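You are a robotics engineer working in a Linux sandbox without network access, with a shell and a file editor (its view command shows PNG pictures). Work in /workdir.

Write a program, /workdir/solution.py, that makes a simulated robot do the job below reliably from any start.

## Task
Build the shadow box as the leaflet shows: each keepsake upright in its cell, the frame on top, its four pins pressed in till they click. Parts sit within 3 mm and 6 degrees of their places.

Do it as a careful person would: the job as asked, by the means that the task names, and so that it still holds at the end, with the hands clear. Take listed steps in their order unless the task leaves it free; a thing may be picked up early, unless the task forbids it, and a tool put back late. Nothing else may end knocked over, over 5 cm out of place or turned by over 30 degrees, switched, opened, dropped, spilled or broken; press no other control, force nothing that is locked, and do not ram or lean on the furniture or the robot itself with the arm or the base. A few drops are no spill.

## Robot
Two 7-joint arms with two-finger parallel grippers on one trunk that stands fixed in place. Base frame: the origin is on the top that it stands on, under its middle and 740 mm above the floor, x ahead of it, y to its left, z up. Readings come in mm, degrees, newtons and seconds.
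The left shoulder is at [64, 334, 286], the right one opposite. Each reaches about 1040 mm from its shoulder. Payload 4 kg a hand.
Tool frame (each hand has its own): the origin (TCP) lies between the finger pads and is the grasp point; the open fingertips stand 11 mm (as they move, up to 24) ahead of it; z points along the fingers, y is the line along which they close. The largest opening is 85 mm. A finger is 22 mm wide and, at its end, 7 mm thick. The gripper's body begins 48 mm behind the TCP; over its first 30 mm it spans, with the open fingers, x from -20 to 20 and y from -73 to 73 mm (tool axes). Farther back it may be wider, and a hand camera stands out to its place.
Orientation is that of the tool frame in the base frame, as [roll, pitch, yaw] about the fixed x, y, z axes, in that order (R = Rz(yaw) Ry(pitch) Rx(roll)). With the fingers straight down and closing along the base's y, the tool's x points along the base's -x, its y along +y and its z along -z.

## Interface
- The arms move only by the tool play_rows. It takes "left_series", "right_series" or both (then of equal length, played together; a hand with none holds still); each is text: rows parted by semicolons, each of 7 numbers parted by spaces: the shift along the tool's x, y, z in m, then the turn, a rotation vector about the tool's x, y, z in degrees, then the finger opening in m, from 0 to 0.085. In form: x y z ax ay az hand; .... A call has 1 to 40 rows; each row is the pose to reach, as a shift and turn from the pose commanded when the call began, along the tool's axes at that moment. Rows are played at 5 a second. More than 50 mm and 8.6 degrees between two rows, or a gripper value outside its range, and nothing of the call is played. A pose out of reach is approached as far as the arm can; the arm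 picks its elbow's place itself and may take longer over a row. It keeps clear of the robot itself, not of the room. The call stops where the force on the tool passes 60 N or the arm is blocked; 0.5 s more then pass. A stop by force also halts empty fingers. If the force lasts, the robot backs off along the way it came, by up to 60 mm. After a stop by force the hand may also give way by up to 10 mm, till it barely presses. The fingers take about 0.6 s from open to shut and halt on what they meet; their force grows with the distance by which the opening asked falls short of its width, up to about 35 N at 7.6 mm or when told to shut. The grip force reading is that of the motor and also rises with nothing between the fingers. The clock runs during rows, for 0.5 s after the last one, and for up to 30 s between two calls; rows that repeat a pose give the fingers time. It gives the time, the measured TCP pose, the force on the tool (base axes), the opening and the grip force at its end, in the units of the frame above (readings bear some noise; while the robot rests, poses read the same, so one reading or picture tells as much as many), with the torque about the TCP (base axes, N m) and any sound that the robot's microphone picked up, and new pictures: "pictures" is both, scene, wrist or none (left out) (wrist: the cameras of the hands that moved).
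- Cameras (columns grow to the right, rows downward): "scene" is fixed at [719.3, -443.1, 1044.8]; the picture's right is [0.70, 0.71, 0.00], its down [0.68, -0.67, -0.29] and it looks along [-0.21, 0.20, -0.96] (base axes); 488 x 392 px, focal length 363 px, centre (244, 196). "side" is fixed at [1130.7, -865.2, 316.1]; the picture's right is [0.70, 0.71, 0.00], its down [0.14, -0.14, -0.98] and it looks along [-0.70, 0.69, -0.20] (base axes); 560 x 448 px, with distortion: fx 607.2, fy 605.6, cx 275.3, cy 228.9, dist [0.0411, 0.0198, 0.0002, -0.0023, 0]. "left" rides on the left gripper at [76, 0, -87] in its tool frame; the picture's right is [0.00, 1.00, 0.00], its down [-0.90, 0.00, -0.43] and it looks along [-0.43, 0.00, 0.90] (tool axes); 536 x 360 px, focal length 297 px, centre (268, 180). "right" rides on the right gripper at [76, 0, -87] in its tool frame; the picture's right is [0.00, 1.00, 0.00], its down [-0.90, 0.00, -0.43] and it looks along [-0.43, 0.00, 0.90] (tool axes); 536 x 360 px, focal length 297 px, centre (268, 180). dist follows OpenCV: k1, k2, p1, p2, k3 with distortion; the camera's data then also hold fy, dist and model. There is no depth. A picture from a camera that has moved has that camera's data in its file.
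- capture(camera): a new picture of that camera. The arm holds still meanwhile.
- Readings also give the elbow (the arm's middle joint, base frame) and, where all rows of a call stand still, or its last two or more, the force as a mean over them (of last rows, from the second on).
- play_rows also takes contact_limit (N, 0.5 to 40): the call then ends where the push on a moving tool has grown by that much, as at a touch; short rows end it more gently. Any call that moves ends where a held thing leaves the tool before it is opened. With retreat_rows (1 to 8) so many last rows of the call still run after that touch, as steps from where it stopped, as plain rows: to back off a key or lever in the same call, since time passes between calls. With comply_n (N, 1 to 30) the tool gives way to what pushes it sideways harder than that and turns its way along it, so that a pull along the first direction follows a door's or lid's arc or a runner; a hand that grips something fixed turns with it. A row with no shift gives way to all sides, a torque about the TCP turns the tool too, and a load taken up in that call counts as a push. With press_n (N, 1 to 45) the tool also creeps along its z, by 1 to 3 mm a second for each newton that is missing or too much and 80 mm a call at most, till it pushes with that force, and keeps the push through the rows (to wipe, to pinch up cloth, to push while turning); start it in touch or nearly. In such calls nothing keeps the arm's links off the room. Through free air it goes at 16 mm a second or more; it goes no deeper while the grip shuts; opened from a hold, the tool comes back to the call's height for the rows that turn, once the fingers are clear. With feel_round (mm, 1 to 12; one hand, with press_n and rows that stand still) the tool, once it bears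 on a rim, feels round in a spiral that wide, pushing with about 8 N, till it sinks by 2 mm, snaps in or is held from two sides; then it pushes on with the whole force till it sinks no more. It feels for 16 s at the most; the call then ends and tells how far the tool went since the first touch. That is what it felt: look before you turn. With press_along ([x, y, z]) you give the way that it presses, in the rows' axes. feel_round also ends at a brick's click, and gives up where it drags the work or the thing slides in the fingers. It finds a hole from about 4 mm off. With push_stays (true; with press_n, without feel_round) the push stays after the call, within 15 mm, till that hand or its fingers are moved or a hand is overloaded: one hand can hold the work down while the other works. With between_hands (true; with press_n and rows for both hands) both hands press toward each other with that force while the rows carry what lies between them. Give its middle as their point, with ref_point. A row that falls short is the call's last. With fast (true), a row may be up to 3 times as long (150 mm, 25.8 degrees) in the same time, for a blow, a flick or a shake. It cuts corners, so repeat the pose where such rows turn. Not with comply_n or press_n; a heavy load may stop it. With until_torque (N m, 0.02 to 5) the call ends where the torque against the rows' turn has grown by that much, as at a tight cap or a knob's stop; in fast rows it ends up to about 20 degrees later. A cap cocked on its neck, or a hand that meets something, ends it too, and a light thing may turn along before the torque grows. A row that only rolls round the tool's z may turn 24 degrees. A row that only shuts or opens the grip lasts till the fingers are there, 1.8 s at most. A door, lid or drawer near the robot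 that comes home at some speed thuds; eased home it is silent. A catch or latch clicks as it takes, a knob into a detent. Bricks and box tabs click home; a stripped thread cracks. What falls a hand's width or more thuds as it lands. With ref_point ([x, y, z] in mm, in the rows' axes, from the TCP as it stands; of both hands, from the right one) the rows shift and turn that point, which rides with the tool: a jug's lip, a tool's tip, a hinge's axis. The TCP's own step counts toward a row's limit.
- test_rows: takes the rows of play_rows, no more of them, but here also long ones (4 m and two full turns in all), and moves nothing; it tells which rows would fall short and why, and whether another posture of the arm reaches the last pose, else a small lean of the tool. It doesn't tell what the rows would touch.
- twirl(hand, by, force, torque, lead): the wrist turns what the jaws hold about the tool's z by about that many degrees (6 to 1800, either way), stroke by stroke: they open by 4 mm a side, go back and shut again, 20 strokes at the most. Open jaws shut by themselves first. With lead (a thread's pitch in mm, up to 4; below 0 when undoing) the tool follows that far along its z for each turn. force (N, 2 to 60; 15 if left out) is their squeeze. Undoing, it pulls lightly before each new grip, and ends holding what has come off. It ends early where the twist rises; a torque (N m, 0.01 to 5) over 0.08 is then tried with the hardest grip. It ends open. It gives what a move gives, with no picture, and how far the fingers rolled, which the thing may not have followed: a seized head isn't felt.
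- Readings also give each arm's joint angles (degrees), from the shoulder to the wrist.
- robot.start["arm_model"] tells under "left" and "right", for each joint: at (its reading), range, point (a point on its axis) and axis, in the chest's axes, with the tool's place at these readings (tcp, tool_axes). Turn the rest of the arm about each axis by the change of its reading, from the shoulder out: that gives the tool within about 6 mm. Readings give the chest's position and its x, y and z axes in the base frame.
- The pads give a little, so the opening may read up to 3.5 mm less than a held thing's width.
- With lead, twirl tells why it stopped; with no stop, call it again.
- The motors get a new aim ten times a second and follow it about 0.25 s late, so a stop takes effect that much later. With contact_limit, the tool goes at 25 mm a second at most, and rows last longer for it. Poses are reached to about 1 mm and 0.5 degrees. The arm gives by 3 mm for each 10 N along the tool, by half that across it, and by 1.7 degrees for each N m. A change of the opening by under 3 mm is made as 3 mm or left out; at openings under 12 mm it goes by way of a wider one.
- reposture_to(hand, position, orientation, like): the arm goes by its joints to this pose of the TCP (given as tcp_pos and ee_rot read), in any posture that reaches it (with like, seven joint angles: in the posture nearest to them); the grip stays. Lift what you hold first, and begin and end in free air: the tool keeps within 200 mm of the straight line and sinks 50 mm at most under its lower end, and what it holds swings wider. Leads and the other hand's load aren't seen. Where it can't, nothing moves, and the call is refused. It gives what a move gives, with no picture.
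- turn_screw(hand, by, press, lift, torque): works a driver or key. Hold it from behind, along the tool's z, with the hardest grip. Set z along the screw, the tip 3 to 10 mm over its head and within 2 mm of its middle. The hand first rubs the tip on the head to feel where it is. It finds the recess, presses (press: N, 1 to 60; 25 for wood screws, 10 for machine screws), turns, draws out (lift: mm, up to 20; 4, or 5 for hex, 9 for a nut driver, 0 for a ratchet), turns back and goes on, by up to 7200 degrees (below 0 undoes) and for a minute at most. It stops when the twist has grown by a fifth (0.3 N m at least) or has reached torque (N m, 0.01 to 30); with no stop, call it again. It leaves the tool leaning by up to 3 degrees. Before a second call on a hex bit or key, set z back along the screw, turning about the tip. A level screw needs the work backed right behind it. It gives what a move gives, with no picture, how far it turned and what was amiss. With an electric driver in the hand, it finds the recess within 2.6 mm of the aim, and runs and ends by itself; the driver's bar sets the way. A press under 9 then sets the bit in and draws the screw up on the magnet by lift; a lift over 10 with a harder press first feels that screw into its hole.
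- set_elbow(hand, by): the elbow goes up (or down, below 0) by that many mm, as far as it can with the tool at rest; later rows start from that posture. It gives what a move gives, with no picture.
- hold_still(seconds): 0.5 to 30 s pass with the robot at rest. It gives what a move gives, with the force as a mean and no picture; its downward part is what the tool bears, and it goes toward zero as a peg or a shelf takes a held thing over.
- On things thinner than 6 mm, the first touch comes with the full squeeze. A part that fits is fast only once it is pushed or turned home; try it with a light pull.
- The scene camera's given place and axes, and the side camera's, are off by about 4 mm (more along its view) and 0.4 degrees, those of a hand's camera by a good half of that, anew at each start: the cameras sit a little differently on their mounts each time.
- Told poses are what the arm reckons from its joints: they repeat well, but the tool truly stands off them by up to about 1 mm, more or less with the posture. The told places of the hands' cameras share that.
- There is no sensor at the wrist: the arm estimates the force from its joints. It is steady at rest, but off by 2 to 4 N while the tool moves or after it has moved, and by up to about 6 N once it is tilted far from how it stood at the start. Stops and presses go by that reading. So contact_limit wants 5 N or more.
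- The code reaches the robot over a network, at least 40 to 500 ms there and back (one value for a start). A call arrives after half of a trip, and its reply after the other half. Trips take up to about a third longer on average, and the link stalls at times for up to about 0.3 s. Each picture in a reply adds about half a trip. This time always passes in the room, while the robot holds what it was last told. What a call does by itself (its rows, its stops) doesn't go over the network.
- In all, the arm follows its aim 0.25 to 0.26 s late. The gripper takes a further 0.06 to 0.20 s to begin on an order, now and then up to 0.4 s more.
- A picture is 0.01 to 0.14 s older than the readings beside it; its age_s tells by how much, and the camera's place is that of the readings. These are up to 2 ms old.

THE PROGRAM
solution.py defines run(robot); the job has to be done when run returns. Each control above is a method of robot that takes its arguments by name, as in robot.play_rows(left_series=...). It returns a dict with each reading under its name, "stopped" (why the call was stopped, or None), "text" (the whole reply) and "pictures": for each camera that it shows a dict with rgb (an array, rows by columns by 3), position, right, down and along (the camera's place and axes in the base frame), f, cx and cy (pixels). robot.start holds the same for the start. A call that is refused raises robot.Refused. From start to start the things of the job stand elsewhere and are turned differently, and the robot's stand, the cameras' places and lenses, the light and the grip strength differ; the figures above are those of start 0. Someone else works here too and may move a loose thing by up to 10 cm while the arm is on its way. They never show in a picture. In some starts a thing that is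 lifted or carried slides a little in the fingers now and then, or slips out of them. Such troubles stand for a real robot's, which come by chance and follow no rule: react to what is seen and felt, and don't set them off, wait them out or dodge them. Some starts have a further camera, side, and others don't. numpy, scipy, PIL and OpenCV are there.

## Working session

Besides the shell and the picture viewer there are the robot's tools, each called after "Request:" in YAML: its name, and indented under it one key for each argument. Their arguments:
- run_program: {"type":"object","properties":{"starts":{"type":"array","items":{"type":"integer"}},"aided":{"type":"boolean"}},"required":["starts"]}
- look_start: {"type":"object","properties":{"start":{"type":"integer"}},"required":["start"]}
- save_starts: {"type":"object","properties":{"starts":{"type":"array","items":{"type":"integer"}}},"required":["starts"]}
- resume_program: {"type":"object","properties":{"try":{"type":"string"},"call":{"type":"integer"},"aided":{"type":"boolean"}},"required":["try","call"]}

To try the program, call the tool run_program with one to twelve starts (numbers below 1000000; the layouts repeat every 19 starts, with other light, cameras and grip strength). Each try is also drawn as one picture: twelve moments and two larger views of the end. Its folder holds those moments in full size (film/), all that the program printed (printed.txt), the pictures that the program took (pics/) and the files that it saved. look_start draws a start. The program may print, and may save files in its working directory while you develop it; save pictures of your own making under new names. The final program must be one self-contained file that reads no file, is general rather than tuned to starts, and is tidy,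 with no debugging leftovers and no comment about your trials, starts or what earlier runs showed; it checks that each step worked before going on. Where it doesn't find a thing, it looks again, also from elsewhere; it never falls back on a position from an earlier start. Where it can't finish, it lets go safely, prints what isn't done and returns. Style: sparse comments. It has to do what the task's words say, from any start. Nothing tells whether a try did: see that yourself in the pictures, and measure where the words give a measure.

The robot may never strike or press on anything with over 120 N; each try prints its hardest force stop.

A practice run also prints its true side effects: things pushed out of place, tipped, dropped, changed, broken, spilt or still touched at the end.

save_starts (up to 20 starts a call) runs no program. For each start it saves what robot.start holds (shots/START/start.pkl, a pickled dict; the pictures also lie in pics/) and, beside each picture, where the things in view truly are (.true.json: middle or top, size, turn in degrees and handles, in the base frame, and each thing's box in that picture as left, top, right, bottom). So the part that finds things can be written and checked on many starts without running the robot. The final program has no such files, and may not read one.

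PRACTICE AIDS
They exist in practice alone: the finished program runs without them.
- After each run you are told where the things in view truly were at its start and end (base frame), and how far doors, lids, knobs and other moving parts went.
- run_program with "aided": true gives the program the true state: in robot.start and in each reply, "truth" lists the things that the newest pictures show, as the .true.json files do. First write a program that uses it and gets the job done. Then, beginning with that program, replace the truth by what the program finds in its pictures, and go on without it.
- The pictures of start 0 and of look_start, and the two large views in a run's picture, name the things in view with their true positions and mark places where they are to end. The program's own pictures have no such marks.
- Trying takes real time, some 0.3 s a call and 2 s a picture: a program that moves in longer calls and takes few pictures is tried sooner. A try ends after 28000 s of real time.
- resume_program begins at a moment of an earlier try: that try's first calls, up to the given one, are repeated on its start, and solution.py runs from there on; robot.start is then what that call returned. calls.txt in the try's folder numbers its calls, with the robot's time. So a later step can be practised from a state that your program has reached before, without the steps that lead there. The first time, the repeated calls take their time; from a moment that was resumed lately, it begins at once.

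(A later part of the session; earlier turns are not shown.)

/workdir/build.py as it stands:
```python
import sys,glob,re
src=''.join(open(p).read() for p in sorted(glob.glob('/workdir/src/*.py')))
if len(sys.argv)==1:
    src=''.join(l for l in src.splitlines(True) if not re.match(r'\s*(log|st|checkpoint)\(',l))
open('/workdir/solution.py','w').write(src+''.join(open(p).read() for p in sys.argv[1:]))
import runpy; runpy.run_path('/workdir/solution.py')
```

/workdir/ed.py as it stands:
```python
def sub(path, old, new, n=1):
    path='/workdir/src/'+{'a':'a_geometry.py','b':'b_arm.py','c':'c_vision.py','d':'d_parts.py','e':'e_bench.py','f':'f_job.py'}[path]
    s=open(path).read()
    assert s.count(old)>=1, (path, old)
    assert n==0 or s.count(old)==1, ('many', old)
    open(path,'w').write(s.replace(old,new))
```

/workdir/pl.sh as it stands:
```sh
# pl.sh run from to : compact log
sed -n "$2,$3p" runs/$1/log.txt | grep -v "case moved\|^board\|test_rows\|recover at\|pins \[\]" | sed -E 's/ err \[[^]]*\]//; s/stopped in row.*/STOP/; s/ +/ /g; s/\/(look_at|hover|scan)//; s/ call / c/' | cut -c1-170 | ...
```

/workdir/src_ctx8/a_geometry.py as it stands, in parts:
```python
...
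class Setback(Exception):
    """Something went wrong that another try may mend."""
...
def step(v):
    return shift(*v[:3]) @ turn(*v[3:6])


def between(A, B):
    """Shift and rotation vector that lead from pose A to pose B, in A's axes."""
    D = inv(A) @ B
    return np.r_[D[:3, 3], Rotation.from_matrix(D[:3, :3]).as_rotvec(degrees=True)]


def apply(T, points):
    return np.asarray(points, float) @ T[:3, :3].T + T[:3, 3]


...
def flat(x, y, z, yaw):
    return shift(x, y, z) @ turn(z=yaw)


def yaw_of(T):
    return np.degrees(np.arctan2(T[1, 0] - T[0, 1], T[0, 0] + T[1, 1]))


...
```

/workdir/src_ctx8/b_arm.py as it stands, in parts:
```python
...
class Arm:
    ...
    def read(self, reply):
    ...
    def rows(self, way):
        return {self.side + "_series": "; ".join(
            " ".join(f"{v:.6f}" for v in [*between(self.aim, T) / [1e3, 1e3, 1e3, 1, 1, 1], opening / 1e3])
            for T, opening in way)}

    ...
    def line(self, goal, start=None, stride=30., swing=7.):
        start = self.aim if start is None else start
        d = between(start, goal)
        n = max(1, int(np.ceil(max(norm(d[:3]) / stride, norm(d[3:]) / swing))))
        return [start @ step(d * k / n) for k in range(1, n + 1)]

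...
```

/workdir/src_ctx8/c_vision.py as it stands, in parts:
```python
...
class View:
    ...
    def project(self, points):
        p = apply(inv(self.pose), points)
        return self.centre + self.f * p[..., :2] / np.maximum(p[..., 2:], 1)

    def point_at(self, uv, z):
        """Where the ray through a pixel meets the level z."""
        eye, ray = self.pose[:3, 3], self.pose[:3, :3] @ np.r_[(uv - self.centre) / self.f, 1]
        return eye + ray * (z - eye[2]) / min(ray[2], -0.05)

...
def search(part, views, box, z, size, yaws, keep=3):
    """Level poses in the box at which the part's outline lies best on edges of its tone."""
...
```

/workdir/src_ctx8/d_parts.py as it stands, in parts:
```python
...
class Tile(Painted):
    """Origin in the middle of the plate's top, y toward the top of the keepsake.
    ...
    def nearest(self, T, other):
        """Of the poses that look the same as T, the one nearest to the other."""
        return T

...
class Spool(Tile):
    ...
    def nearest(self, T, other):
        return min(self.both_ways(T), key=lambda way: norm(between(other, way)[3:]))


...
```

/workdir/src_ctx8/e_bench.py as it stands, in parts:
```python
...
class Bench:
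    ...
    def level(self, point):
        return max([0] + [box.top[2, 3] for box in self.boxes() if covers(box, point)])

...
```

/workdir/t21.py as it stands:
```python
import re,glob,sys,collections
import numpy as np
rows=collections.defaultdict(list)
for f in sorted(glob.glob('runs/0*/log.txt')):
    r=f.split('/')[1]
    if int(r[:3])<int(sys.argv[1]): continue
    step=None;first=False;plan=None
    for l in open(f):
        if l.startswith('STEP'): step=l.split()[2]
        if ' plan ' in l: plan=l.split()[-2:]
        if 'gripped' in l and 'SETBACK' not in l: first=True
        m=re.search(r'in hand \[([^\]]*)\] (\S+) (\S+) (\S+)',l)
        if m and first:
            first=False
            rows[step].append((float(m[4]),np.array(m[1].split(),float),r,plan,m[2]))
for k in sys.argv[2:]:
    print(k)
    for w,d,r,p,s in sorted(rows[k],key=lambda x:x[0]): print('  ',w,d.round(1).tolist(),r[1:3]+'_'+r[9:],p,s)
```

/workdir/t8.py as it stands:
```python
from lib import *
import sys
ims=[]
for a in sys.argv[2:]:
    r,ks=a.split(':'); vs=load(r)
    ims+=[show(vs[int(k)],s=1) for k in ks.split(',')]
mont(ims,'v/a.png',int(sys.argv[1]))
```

```bash
cd /workdir; n=$(grep -n "STEP the lighthouse" runs/047_start4/log.txt | head -1 | cut -d: -f1); ./pl.sh 047_start4 $n 300; ./pl.sh 047_start57 1 500 | grep -B8 -A12 SETBACK; python3 t21.py 47 lighthouse star spool
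```

```text
STEP the lighthouse 302.60
 located [ 246.7 -204.8 8.2 -2.9 0.9] 0.82
 plan left 0.80 0.00 19
 #30 see_tile l c155 seen [ 248.6 -204.5 9.5 -3.1 0.1] 0.90
SETBACK the lighthouse it slipped out of the fingers 
STEP the lighthouse 334.30
 located None 0
 #31 look_at_case r c165 located [ 313. -214.7 9. -93.1 0. ] 0.09
 #32 locate r c168 located [ 245.2 -204.8 7.5 -0.3 2.4] 0.58
 plan left 1.45 0.25 19
 #33 see_tile l c175 seen [ 258.9 -151.9 7. -1.3 4.8] 0.86
 plan left 1.98 0.00 19
 #34 see_tile l c179 seen [ 256.9 -153.1 4.8 -0.9 5. ] 0.90
 plan left 2.78 0.00 19
 #35 see_tile l c183 seen [ 258.1 -148.8 4.2 -1.7 4.7] 0.90
 plan left 3.26 0.25 19
 #36 see_tile l c186 seen [ 257.8 -148.7 4.5 -1.3 4.8] 0.92
 in the way at [ 257.3 -154.3 35.8] F [ 0.1 -1.7 2.1] w 24.00 STOP
SETBACK the lighthouse something is in the way of the fingers 
STEP the lighthouse 394.50
 located None 0
 #37 look_at_case r c195 located [ 309.4 -210.7 9.1 -2.5 0. ] 0.13
 #38 locate r c198 located [ 256.7 -151.2 7.4 -1.7 3.2] 0.78
 plan right 1.09 0.25 19
 #39 see_tile r c202 seen [ 257.8 -154.8 4.9 -1.1 3. ] 0.89
 in the way at [ 258.4 -157.1 36.8] F [0.1 0.9 2. ] w 23.50 STOP
SETBACK the lighthouse something is in the way of the fingers 
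STEP the lighthouse 430.60
 located None 0
 #40 look_at_case r c208 located [ 309.7 -210.8 9.1 -3. 0.1] 0.11
 #41 locate r c212 located [ 256.2 -151.1 7.2 -1.1 2.9] 0.69
 #42 bring_near r c215 relay 4.26 1.26 [[330.0, -106.0, 8.0], [263.0, -216.0, 8.0]]
 plan left 1.53 0.25 19
 #43 see_tile l c221 seen [ 259.2 -147.4 4.9 -1.3 2.9] 0.84
 plan left 1.50 1.00 39.50
 #44 see_tile l c225 seen [ 257.4 -151.1 8.7 -1.9 3.6] 0.83
 plan left 0.75 0.25 19
 #45 see_tile l c229 seen [ 259.3 -147. 5.1 -1.1 3. ] 0.83
 plan left 1.50 1.00 39.50
 #46 see_tile l c233 seen [ 257.6 -151.1 8.7 -1.9 3.5] 0.87
 plan left 0.75 0.25 19
 #47 see_tile l c237 seen [ 259.2 -147.3 4.8 -1.2 2.8] 0.79
SETBACK the lighthouse its place cannot be made out 
STEP the lighthouse 485.20
 located None 0
 #48 look_at_case r c244 located [ 312.8 -214.6 9. -93.2 0.1] 0.09
 #49 locate r c247 located [ 257. -151.1 7.2 -1.3 3. ] 0.75
 #50 bring_near r c250 relay 5.22 1.22 [[330.0, -106.0, 8.0], [263.0, -217.0, 8.0]]
 plan right 1.67 1.25 39.50
 #51 see_tile r c253 seen [ 256.2 -151. 8.6 -1.7 3.7] 0.84
 gripped at [ 258.4 -152.4 35.6] F [-0.8 -0.2 1.6] w 38.50 
SETBACK the lighthouse it slipped out of the fingers 
STEP the lighthouse 528.70
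 located None 0
 #52 look_at_case r c262 located [ 309.2 -210.4 9. -2.9 0. ] 0.13
 #53 locate r c265 located [ 256.6 -150.7 7.1 -0.9 3. ] 0.73
 #54 bring_near r c268 relay 6.40 1.40 [[331.0, -106.0, 8.0], [263.0, -216.0, 8.0]]
 plan left 1.80 1.00 39.50
 #55 see_tile l c275 seen [ 261.4 -151. 6.5 -1.2 2. ] 0.97
 gripped at [ 262.4 -151.9 34.1] F [ 2.3 -1.3 1.2] w 38.10 
 laid at [ 330.2 -106.2 37.3] F [0.9 0.5 1.3] w 38.10 
 plan right 0.30 0.00 19
 #56 see_tile r c291 seen [ 326.2 -102.3 4.4 0.2 2.4] 0.90
 plan right 2.90 0.25 19
 #57 see_tile r c295 seen [ 326.5 -103.5 4.2 0.2 3.4] 0.94
 in the way at [ 326.6 -108.5 36. ] F [-0.9 -0.3 1.3] w 24.40 STOP
SETBACK the lighthouse something is in the way of the fingers 
 down 17, short by -0.2 at [ 527.7 -229.6 53.6] F [ 0.1 -0.4 -0.5] w 24.00 
 #61 inspect r c360 rests [ 0. 0. 0. -0. -0. -0.] 0.85
 cp 6 c360
STEP the spool 762.20
 located [ 128.7 -227.6 8.3 81.4 0.9] 0.96
 #62 bring_near r c363 relay 14.49 2.54 [[332.0, -105.0, 8.0], [332.0, -147.0, 8.0], [332.0, -187.0, 8.0], [332.0, -229.0, 8.0]]
 plan left 2.54 1.25 24
 #63 see_tile l c370 seen [ 130. -229.3 10.6 -98.6 2. ] 0.96
SETBACK the spool it slipped out of the fingers 
STEP the spool 802.60
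 located None 0
 #64 look_at_case r c381 #65 inspect r c383 rests [ 3.14 0. 11.58 -0. -26. -0. ] 0.44
 located [ 526.4 -248.6 13.4 91. 3. ] 0.02
 #66 locate r c386 located [ 128.9 -227.4 8.4 81.4 0.8] 0.96
 #67 bring_near r c389 relay 15.56 2.53 [[332.0, -106.0, 8.0], [332.0, -148.0, 8.0], [332.0, -190.0, 8.0], [332.0, -230.0, 8.0]]
 plan left 3.61 1.00 24
 #68 see_tile l c395 seen [ 129.3 -227.9 9.9 81.3 0.1] 0.82
 gripped at [ 131.9 -228.4 37.3] F [-0.8 1.8 2.3] w 23.50 
 laid at [ 332.1 -107.3 37.6] F [-2.3 0.6 3. ] w 23.50 
 plan right 0.30 0.00 24
 #69 see_tile r c411 seen [ 332.4 -104.3 10.4 -0.9 2.3] 0.90
lighthouse
   18.5 [0.5, -0.3, -1.0, -1.0, 1.8, -0.5] 47_57 ['0.00', '19'] 0.89
star
   28.5 [-0.5, -0.1, 0.0, 1.1, 0.4, 0.2] 47_57 ['0.00', '28.50'] 1.00
spool
   24.0 [-0.4, -0.9, -0.3, 3.3, -0.0, 0.5] 47_57 ['0.00', '24'] 0.91
```

```bash
cd /workdir; awk '$1>=154 && $1<=162 || $1>=253 && $1<=259' runs/047_start4/trace.txt | cut -c1-420; echo; awk '$1>=370 && $1<=377' runs/047_start57/trace.txt | cut -c1-420; rm -f v/a.png; python3 t8.py 3 047_start4:30,33,39,44,55,57
```

```text
154 323.7 left at [ 245.3 -212.3   68.1] rot [-178.9, -0.1, -93.0] q [66.8 49.4 -8.8 77.   9.4 53.9 14.8] F [ 1.9 -0.8  0.9] w 70.4 []
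156 326.0 left at [ 248.2 -213.5   56.9] rot [179.9, 0.2, -92.9] q [65.9 50.9 -9.3 76.1  8.9 53.8 15.8] F [ 2.1 -0.3 -0.2] w 31.2 []
157 328.1 left at [ 247.8 -212.4   34.4] rot [179.9, 0.2, -92.9] q [66.  52.8 -9.1 77.   9.3 51.2 15.5] F [ 1.9 -0.1  1.7] w 31.2 []
158 330.3 left at [ 248.3 -213.    35.3] rot [-180.0, 0.0, -92.9] q [65.9 52.6 -9.1 77.1  9.3 51.  15.5] F [ 1.1 -0.7  3.2] w 18.0 ['stopped in row 3 (left hand): the held thing left the tool; the commanded pose is now the measured one']
159 331.9 left at [ 248.2 -212.7   35.2] rot [-180.0, 0.1, -92.9] q [66.  52.7 -9.1 77.   9.3 51.1 15.5] F [ 1.  -0.3  0.2] w 23.1 []
160 334.3 left at [ 247.9 -213.2   79.9] rot [-180.0, 0.1, -92.9] q [65.7 49.  -9.8 75.4  8.9 56.4 15.9] F [ 1.7 -1.3 -1. ] w 23.1 []
161 337.3 left at [329.4 -79.9 330.7] rot [180.0, -0.2, -60.0] q [54.  24.9 -4.1 70.2  1.7 84.7  2.2] F [1.1 0.2 0.2] w 23.1 []
162 339.9 left at [330.  230.8 380.2] rot [-179.9, 0.1, 0.0] q [ 24.   -3.7   3.7  96.6   0.3  87.1 -20.3] F [ 3.3 -1.3 -0.1] w 23.1 []
254 518.7 right at [ 258.  -152.6   57.1] rot [-178.0, 7.0, -1.4] q [ 31.8  26.8  -4.  134.8 -10.1  23.3 -27.5] F [ 0.7  1.9 -0.1] w 51.9 []
255 520.7 right at [ 258.3 -151.8   34.7] rot [-178.1, 7.1, -1.4] q [ 31.4  31.   -4.7 135.6 -10.7  18.3 -26.7] F [0.2 0.7 1.5] w 51.9 []
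256 522.8 right at [ 258.4 -152.4   35.6] rot [-178.1, 7.0, -1.4] q [ 31.5  30.8  -4.6 135.6 -10.7  18.4 -26.8] F [-0.8 -0.2  1.6] w 38.5 []
257 523.6 right at [ 258.4 -152.4   37.8] rot [-178.1, 6.9, -1.4] q [ 31.5  30.4  -4.5 135.6 -10.6  18.8 -26.8] F [2.  0.5 1.1] w 38.1 ['stopped in row 1 (right hand): the held thing left the tool; the commanded pose is now the measured one']
258 524.8 right at [ 258.7 -152.3   35.6] rot [-178.1, 6.9, -1.4] q [ 31.5  30.8  -4.6 135.6 -10.7  18.4 -26.8] F [ 0.4 -0.1  2.6] w 38.1 []
259 526.4 right at [ 258.5 -152.2   34.4] rot [-178.1, 6.9, -1.4] q [ 31.5  31.   -4.6 135.6 -10.7  18.2 -26.7] F [-0.6  0.6  0.6] w 42.9 []

371 794.4 left at [ 129.4 -232.3   58.5] rot [179.3, 8.0, 81.1] q [  96.1   46.5   23.9   89.6  -29.1   42.1 -140.4] F [-0.9  0.2 -2.1] w 36.0 []
372 796.5 left at [ 129.5 -232.3   36.2] rot [179.3, 8.1, 81.1] q [  95.4   48.5   22.7   90.3  -30.4   39.3 -139.2] F [-0.9  0.   0.9] w 36.0 []
373 798.5 left at [ 129.4 -232.5   36.6] rot [179.3, 8.1, 81.1] q [  95.4   48.5   22.7   90.3  -30.4   39.3 -139.2] F [-1.4  0.4  0.6] w 24.0 ['stopped in row 3 (left hand): the held thing left the tool; the commanded pose is now the measured one']
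374 800.2 left at [ 129.4 -232.6   36.5] rot [179.3, 8.1, 81.1] q [  95.4   48.5   22.7   90.3  -30.4   39.3 -139.2] F [-1.5  0.4  0.6] w 29.5 []
375 802.6 left at [ 129.3 -233.    80.8] rot [179.3, 8.2, 81.1] q [  96.8   44.5   25.1   88.8  -28.1   44.7 -141.4] F [-2.5  0.1 -1.6] w 29.5 []
376 806.0 left at [ 224.2 -160.1  236. ] rot [175.7, 1.3, 14.4] q [ 78.8  28.5  13.5  82.7  -9.2  65.7 -78.1] F [-2.8 -2.3 -1.6] w 29.5 []
377 808.8 left at [329.6 -79.3 329.8] rot [-179.9, -0.2, -60.1] q [55.9 24.8 -1.  70.5  0.5 84.6  3.2] F [-2.1 -1.9 -2.6] w 29.5 []
```

View /workdir/v/a.png

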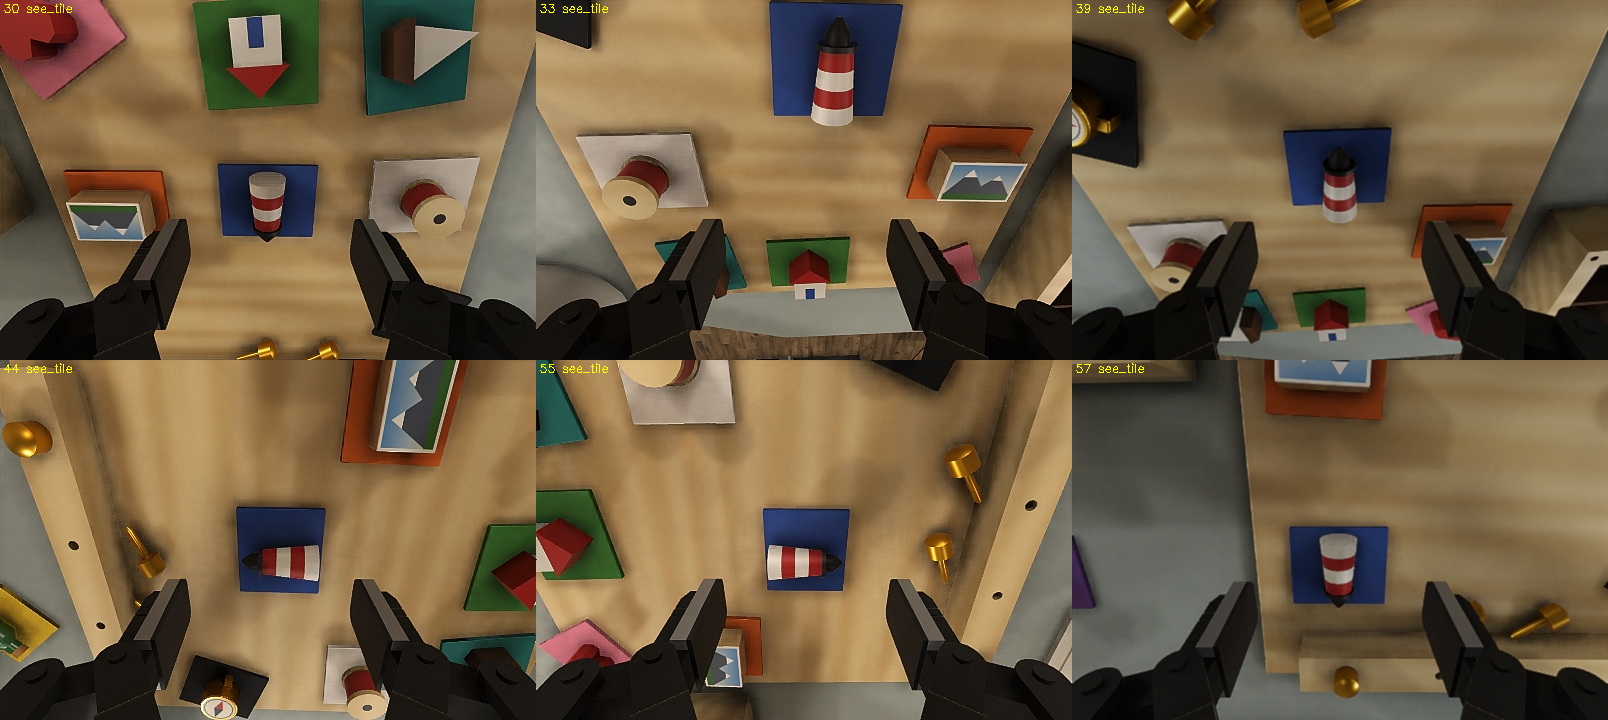

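```bash
cd /workdir; for f in runs/0[34]*/trace.txt; do grep -B1 -A1 "left the tool" $f | sed -E "s/^([0-9]+) .* at (\[[^]]*\]).* w ([0-9.]+) (.{0,22}).*/\1 w \3 \4/" | tr '\n' '|' | sed "s#^#${f:5:12} #; s/|--|/\n      /g"; [ -n "$(grep 'left the tool' $f)" ] && echo; done; grep -n "class Fit" -A62 src/c_vision.py
```

```text
031_start17/ 944.0 right at [207.9 -80.   50. ] rot [179.8, 18.0, -46.2] q [-119.9  -33.2 -146.9  136.3  -64.2   39.5  -17.7] F [ 0.1  0.9 -1.7] w 12.8 []|946.0 right at [286.7 -90.5  99.8] rot [-159.1, 19.6, -11.9] q [-140.   -30.1 -148.5  128.4  -56.6   53.1   20.2] F [-0.6  1.  -0.1] w 4.1 ['stopped in row 8 (right hand): the held thing left the tool; the commanded pose is now the measured one']|
034_start14/ 508 w 12.8 []|510 w 3.2 ['stopped in row 9 (ri|511 w 8.3 []|
034_start3/t 49 w 2.9 []|50 w 0.0 ['stopped in row 3 (ri|51 w 0.0 []|
042_start25/ 33 w 30.4 []|34 w 21.6 ['heard: crack', 'stop|
042_start8/t 29 w 29.6 []|30 w 22.9 ['stopped in row 3 (ri|31 w 29.6 []|
043_start4/t 412 w 36.1 []|413 w 23.5 ['stopped in row 3 (ri|414 w 27.9 []|
043_start9/t 509 w 30.8 []|510 w 20.0 ['stopped in row 4 (le|511 w 26.0 []|
047_start4/t 157 w 31.2 []|158 w 18.0 ['stopped in row 3 (le|159 w 23.1 []
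      256 w 38.5 []|257 w 38.1 ['stopped in row 1 (ri|258 w 38.1 []|
047_start57/ 372 w 36.0 []|373 w 24.0 ['stopped in row 3 (le|374 w 29.5 []|
185:class Fit:
186-    """Pose of a part that best matches its edges in the views; slack is how far each axis may give."""
187-
188-    def __init__(self, part, views, guess, slack, reaches=(8, 4, 2, 2)):
189-        T, stiffness = guess, np.diag(1 / np.square(slack))
190-        for reach in reaches:
191-            marks = [Marks(view, part, T, reach) for view in views]
192-            strength = np.concatenate([m.strength for m in marks])
193-            for _ in range(4):
194-                error, J = (np.concatenate(x) for x in zip(*(m.errors(T)[:2] for m in marks)))
195-                weighted = J.T * robust(error, strength, reach)
196-                H = weighted @ J + stiffness
197-                T = T @ step(np.linalg.solve(H, stiffness @ between(T, guess) - weighted @ error))
198-        self.pose, self.marks = T, marks
199-        self.points = np.concatenate([m.points for m in marks])
200-        self.matched = strength * (np.abs(error) < 0.8)
201-        self.count = self.matched.sum()
202-        self.share = self.count / max(len(error), 1)
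203-        self.doubt = np.sqrt(np.diag(inv(H)))
204-
205-    def share_where(self, chosen):
206-        return self.matched[chosen].sum() / max(chosen.sum(), 3)
207-
208-
209-def calibrate(arm, part, views, T):
210-    """Finds how the hand camera really sits, from views of one part that stands level."""
211-    slack = np.r_[20, 20, 0.5, 0.02, 0.02, 5, 3, 3, 3, 0.4, 0.4, 0.4, [0.3, 0.3, 0.3, 0.04, 0.04, 0.04] * len(views)]
212-    stiffness, guess = np.diag(1 / slack ** 2), T
213-    for reach in (8, 4, 2, 2):
214-        marks = [Marks(view, part, T, reach) for view in views]
215-        for _ in range(4):
216-            H, g = stiffness.copy(), np.zeros(len(slack))
217-            g[:12] = stiffness[:12, :12] @ np.r_[between(T, guess), between(arm.correction, np.eye(4))]
218-            for k, m in enumerate(marks):
219-                error, of_part, of_camera = m.errors(T)
220-                J = np.zeros((len(error), len(slack)))
221-                J[:, :6], J[:, 6:12], J[:, 12 + 6 * k:18 + 6 * k] = of_part, of_camera, of_camera
222-                weighted = J.T * robust(error, m.strength, reach)
223-                H += weighted @ J
224-                g -= weighted @ error
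225-            d = np.linalg.solve(H, g)
226-            T, arm.correction = T @ step(d[:6]), arm.correction @ step(d[6:12])
227-    return T
228-
229-
230-def area_grid(box, size):
231-    x0, x1, y0, y1 = box
232-    return np.dstack(np.meshgrid(np.arange(x0, x1, size), np.arange(y0, y1, size)))
233-
234-
235-def search(part, views, box, z, size, yaws, keep=3):
236-    """Level poses in the box at which the part's outline lies best on edges of its tone."""
237-    grid = area_grid(box, size)
238-    edges = part.outline(np.array([0, 0, 1e4]), 8)
239-    total, known = np.zeros(grid.shape, np.float32), np.zeros(grid.shape[:2], np.float32)
240-    for view in views:
241-        tone, seen = view.overhead(part.tone(view.rgb * view.gain), grid, z)
242-        tone = cv2.GaussianBlur(tone, (0, 0), 0.8)
243-        slope = np.dstack([cv2.Sobel(tone, cv2.CV_32F, *d, scale=0.25) for d in ((1, 0), (0, 1))])
244-        seen = cv2.erode(seen.astype(np.uint8), np.ones((3, 3)))
245-        total += slope / (norm(slope, axis=2, keepdims=True) + part.contrast) * seen[..., None]
246-        known += seen
247-    total /= np.maximum(known, 1)[..., None]
```

```bash
cd /workdir; sed -n 1,125p src/a_geometry.py | grep -v "^$"; sed -n 1,75p src/c_vision.py | grep -v "^$"
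```

```text
"""Builds the shadow box: dividers, nine keepsake tiles, the glazed frame and its four pins.
Lengths are in mm, angles in degrees, poses are 4x4 matrices in the robot's base frame.
"""
import re
from collections import namedtuple
from functools import partial
from itertools import chain, islice, product
import cv2
import numpy as np
from numpy.linalg import inv, norm
from scipy.ndimage import distance_transform_edt, label, maximum_position
from scipy.spatial.transform import Rotation
class Setback(Exception):
    """Something went wrong that another try may mend."""
# ---------------------------------------------------------------- geometry
def pose(position=(0, 0, 0), axes=np.eye(3)):
    T = np.eye(4)
    T[:3, :3], T[:3, 3] = axes, position
    return T
def shift(x=0., y=0., z=0.):
    return pose((x, y, z))
def turn(x=0., y=0., z=0.):
    return pose(axes=Rotation.from_rotvec([x, y, z], degrees=True).as_matrix())
def step(v):
    return shift(*v[:3]) @ turn(*v[3:6])
def between(A, B):
    """Shift and rotation vector that lead from pose A to pose B, in A's axes."""
    D = inv(A) @ B
    return np.r_[D[:3, 3], Rotation.from_matrix(D[:3, :3]).as_rotvec(degrees=True)]
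def apply(T, points):
    return np.asarray(points, float) @ T[:3, :3].T + T[:3, 3]
def raised(T, by):
    return shift(z=by) @ T
def at_height(T, z):
    return raised(T, z - T[2, 3])
def flat(x, y, z, yaw):
    return shift(x, y, z) @ turn(z=yaw)
def yaw_of(T):
    return np.degrees(np.arctan2(T[1, 0] - T[0, 1], T[0, 0] + T[1, 1]))
def tilt_of(T):
    return np.degrees(np.arccos(np.clip(T[2, 2], -1, 1)))
def levelled(T, z):
    return flat(T[0, 3], T[1, 3], z, yaw_of(T))
def apart(A, B):
    return norm(A[:2, 3] - B[:2, 3])
def wrap(angle, period=360.):
    return (angle + period / 2) % period - period / 2
def unit(v):
    return v / np.maximum(norm(v, axis=-1, keepdims=True), 1e-9)
def rectangle(width, height, x=0., y=0.):
    return np.array([[-1, -1], [1, -1], [1, 1], [-1, 1]]) * [width / 2, height / 2] + [x, y]
def disc(radius, x=0., y=0., sides=16):
    a = np.arange(sides) * 2 * np.pi / sides
    return np.c_[x + radius * np.cos(a), y + radius * np.sin(a)]
def lifted(polygon, z):
    return np.c_[polygon, np.full(len(polygon), z)]
def prism(polygon, low, high):
    return np.vstack([lifted(polygon, low), lifted(polygon, high)])
DOWN = np.diag([-1., 1., -1., 1.])
def pointing(yaw, lean=0.):
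    """Fingers down, camera toward yaw + 180; a positive lean swings the fingers to the camera's side."""
    return turn(z=yaw) @ DOWN @ turn(y=lean)
def fingertip(opening):
    """How far the fingertips stand ahead of the TCP."""
    return 24.3 - 57.15 * (1 - np.sqrt(1 - ((opening - 12) / 114.3) ** 2))
def finger_corners(opening):
    """Points up the corners of both fingers, in the tool frame."""
    profile = ([(8, 7.5, 0), (8, 0, 0), (11, 0, 3), (11, 0, 20)] + [(11, 7.5, up) for up in range(3, 38, 2)]
               + [(7, 13, up) for up in np.arange(6.5, 38, 2)] + [(15, 33, 42), (20, 33, 70)])
    return np.array([(a * x, b * (opening / 2 + y), fingertip(opening) - up)
                     for (x, y, up), a, b in product(profile, (1, -1), (1, -1))])
# ---------------------------------------------------------------- pictures
def camera_pose(picture):
    u, _, vt = np.linalg.svd(np.c_[picture["right"], picture["down"], picture["along"]])
    return pose(picture["position"], u @ vt)
def gripper_blocks(opening):
    """Convex blocks round the fingers, in the tool frame."""
    tip, gap = fingertip(opening), opening / 2
    blocks = []
    for s in (1, -1):
        blocks.append(prism(rectangle(24, 9, 0, s * (gap + 3.5)), tip - 39, tip + 0.5))
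        blocks.append(np.vstack([lifted(rectangle(17, 12, 0, s * (gap + 7)), tip - 17),
                                 lifted(rectangle(30, 26, 0, s * (gap + 15)), tip - 45)]))
        blocks.append(np.vstack([lifted(rectangle(41, 18, 0, s * (gap + 6)), tip - 38),
                                 lifted(rectangle(41, 70, 0, s * 40), -62)]))
    return blocks
class View:
    def __init__(self, picture, arm):
        self.rgb = picture["rgb"].astype(np.float32)
        self.f = picture["f"]
        self.centre = np.array([picture["cx"], picture["cy"]]) - 0.5
        self.told = camera_pose(picture)
        self.arm = arm
        self.free = np.zeros(self.rgb.shape[:2], np.uint8)
        self.free[3:-3, 3:-3] = 1
        self.tool = self.told @ inv(arm.mount)
        for block in gripper_blocks(arm.width):
            self.hide(apply(self.tool, block))
    @property
    def pose(self):
        return self.told @ self.arm.correction
    @property
    def gain(self):
        return self.arm.gain
    def colours(self, points):
        """Balanced colours at the points, and which of them are in sight."""
        uv = self.project(points)[None]
        return sample(self.rgb, uv)[0] * self.gain, sample(self.free, uv, cv2.INTER_NEAREST)[0] > 0
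    def project(self, points):
        p = apply(inv(self.pose), points)
        return self.centre + self.f * p[..., :2] / np.maximum(p[..., 2:], 1)
    def point_at(self, uv, z):
        """Where the ray through a pixel meets the level z."""
        eye, ray = self.pose[:3, 3], self.pose[:3, :3] @ np.r_[(uv - self.centre) / self.f, 1]
        return eye + ray * (z - eye[2]) / min(ray[2], -0.05)
    def hull(self, points):
        return cv2.convexHull(np.round(self.project(points)).clip(-9999, 9999).astype(np.int32))
    def hide(self, points, mask=None, margin=3):
        mask = self.free if mask is None else mask
        hull = self.hull(points)
        cv2.fillConvexPoly(mask, hull, 0)
        cv2.polylines(mask, [hull], True, 0, 2 * margin + 1)
    def overhead(self, image, grid, z):
        """The image as it would lie on the level z, and where it is known."""
        uv = self.project(np.dstack([grid, np.full(grid.shape[:2], z)]))
        return sample(image, uv), sample(self.free, uv, cv2.INTER_NEAREST) > 0
def sample(image, uv, how=cv2.INTER_LINEAR):
    if not uv.size:
        return np.zeros(uv.shape[:2] + image.shape[2:], image.dtype)
```

```bash
cd /workdir; cat > e12.py <<'E'
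from ed import sub
sub('b', """        for first in range(0, len(poses), 40):
            part = poses[first:first + 40]
            self.read(self.robot.play_rows(**self.rows([(T, self.opening) for T in part]), **options))
            stopped = self.reply["stopped"] or ""
            if "on the row's line" in stopped:
                row = int(re.search(r"row (\\d+)", stopped).group(1))
                A, B = ([self.aim] + part)[row - 1:row + 1]
                way = between(A, B)
                self.aim = A @ step(way * (between(A, self.at)[:3] @ way[:3]) / max(way[:3] @ way[:3], 1e-3))
            elif stopped or "out of reach" in self.reply["text"]:
                self.aim = self.at
            else:
                self.aim = part[-1]
                continue
            if "left the tool" in stopped:
                raise Setback("it slipped out of the fingers")
            return False
        return True
""", """        alarms = 0
        while poses:
            part, poses = poses[:40], poses[40:]
            self.read(self.robot.play_rows(**self.rows([(T, self.opening) for T in part]), **options))
            stopped = self.reply["stopped"] or ""
            row = int((re.findall(r"row (\\d+)", stopped) or [len(part)])[0])
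            if "left the tool" in stopped:
                self.aim, alarms = self.at, alarms + 1
                if not self.holds() or alarms > 3:
                    raise Setback("it slipped out of the fingers")
                poses = self.line(part[row - 1]) + part[row:] + poses
            elif "on the row's line" in stopped:
                A, B = ([self.aim] + part)[row - 1:row + 1]
                way = between(A, B)
                self.aim = A @ step(way * (between(A, self.at)[:3] @ way[:3]) / max(way[:3] @ way[:3], 1e-3))
                return False
            elif stopped or "out of reach" in self.reply["text"]:
                self.aim = self.at
                return False
            else:
                self.aim = part[-1]
        return True

    def holds(self):
        return self.width > self.opening + 0.55
""")
sub('e', "if self.source is not None and arm.width > arm.opening + 0.6:", "if self.source is not None and arm.holds():")
sub('e', "        if not (least or max(width - 4.5, width / 2)) < found < width + 2:", "        if not (arm.holds() and (least or max(width - 4.5, width / 2)) < found < width + 2):")
sub('d', "squeeze=2.2),", "squeeze=1.5),")
sub('f', """        if score > (0.25 if in_case else 0.48):
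            return tile.nearest(seen, T)
""", """        if score > (0.25 if in_case else 0.48):
            return tile.nearest(seen if in_case else self.afloat(seen, view), T)
""")
sub('f', """    def see_tile(self, tile, T):
""", """    def afloat(self, T, view):
        \"\"\"A plate that a grip has narrowed looks farther away, as if it had sunk into its ground.\"\"\"
        z = min(self.level(p) for p in apply(T, Tile.bodies[0])) + 2.5
        return T if T[2, 3] > z - 1.5 else flat(*view.point_at(view.project(T[:3, 3]), z), yaw_of(T))

    def see_tile(self, tile, T):
""")
E
python3 e12.py; python3 build.py dev.py; grep -h "gripped" runs/04[3-7]*/log.txt | sed -E 's/.* w ([0-9.]+).*/\1/' | sort -n | uniq -c | tr '\n' ' '
```

```text
     16 2.70      15 2.80      28 2.90       4 3.00       1 3.20       1 12.40       1 12.70      33 12.80      16 12.90       1 15.20       4 16.00       6 16.10       1 16.60       1 17.20       1 17.30       3 17.50       4 17.60       3 17.70       1 17.80       2 17.90       6 18.00       1 18.10       1 18.20       1 18.40       1 18.50       1 23.40       4 23.50       2 23.60       2 23.70       4 23.90       8 24.00       2 24.10       9 25.50       2 25.60       1 25.70       5 25.80       5 25.90      25 26.00       1 26.60       1 26.80       2 27.20       1 27.40       1 27.50       2 27.60       1 27.90       2 28.10       1 28.30       1 28.50       1 30.40       1 30.50       9 30.80       1 30.90       2 31.20       1 32.60       2 32.80       1 33.10       1 33.20       1 38.10       1 38.50       1 39.20 
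```

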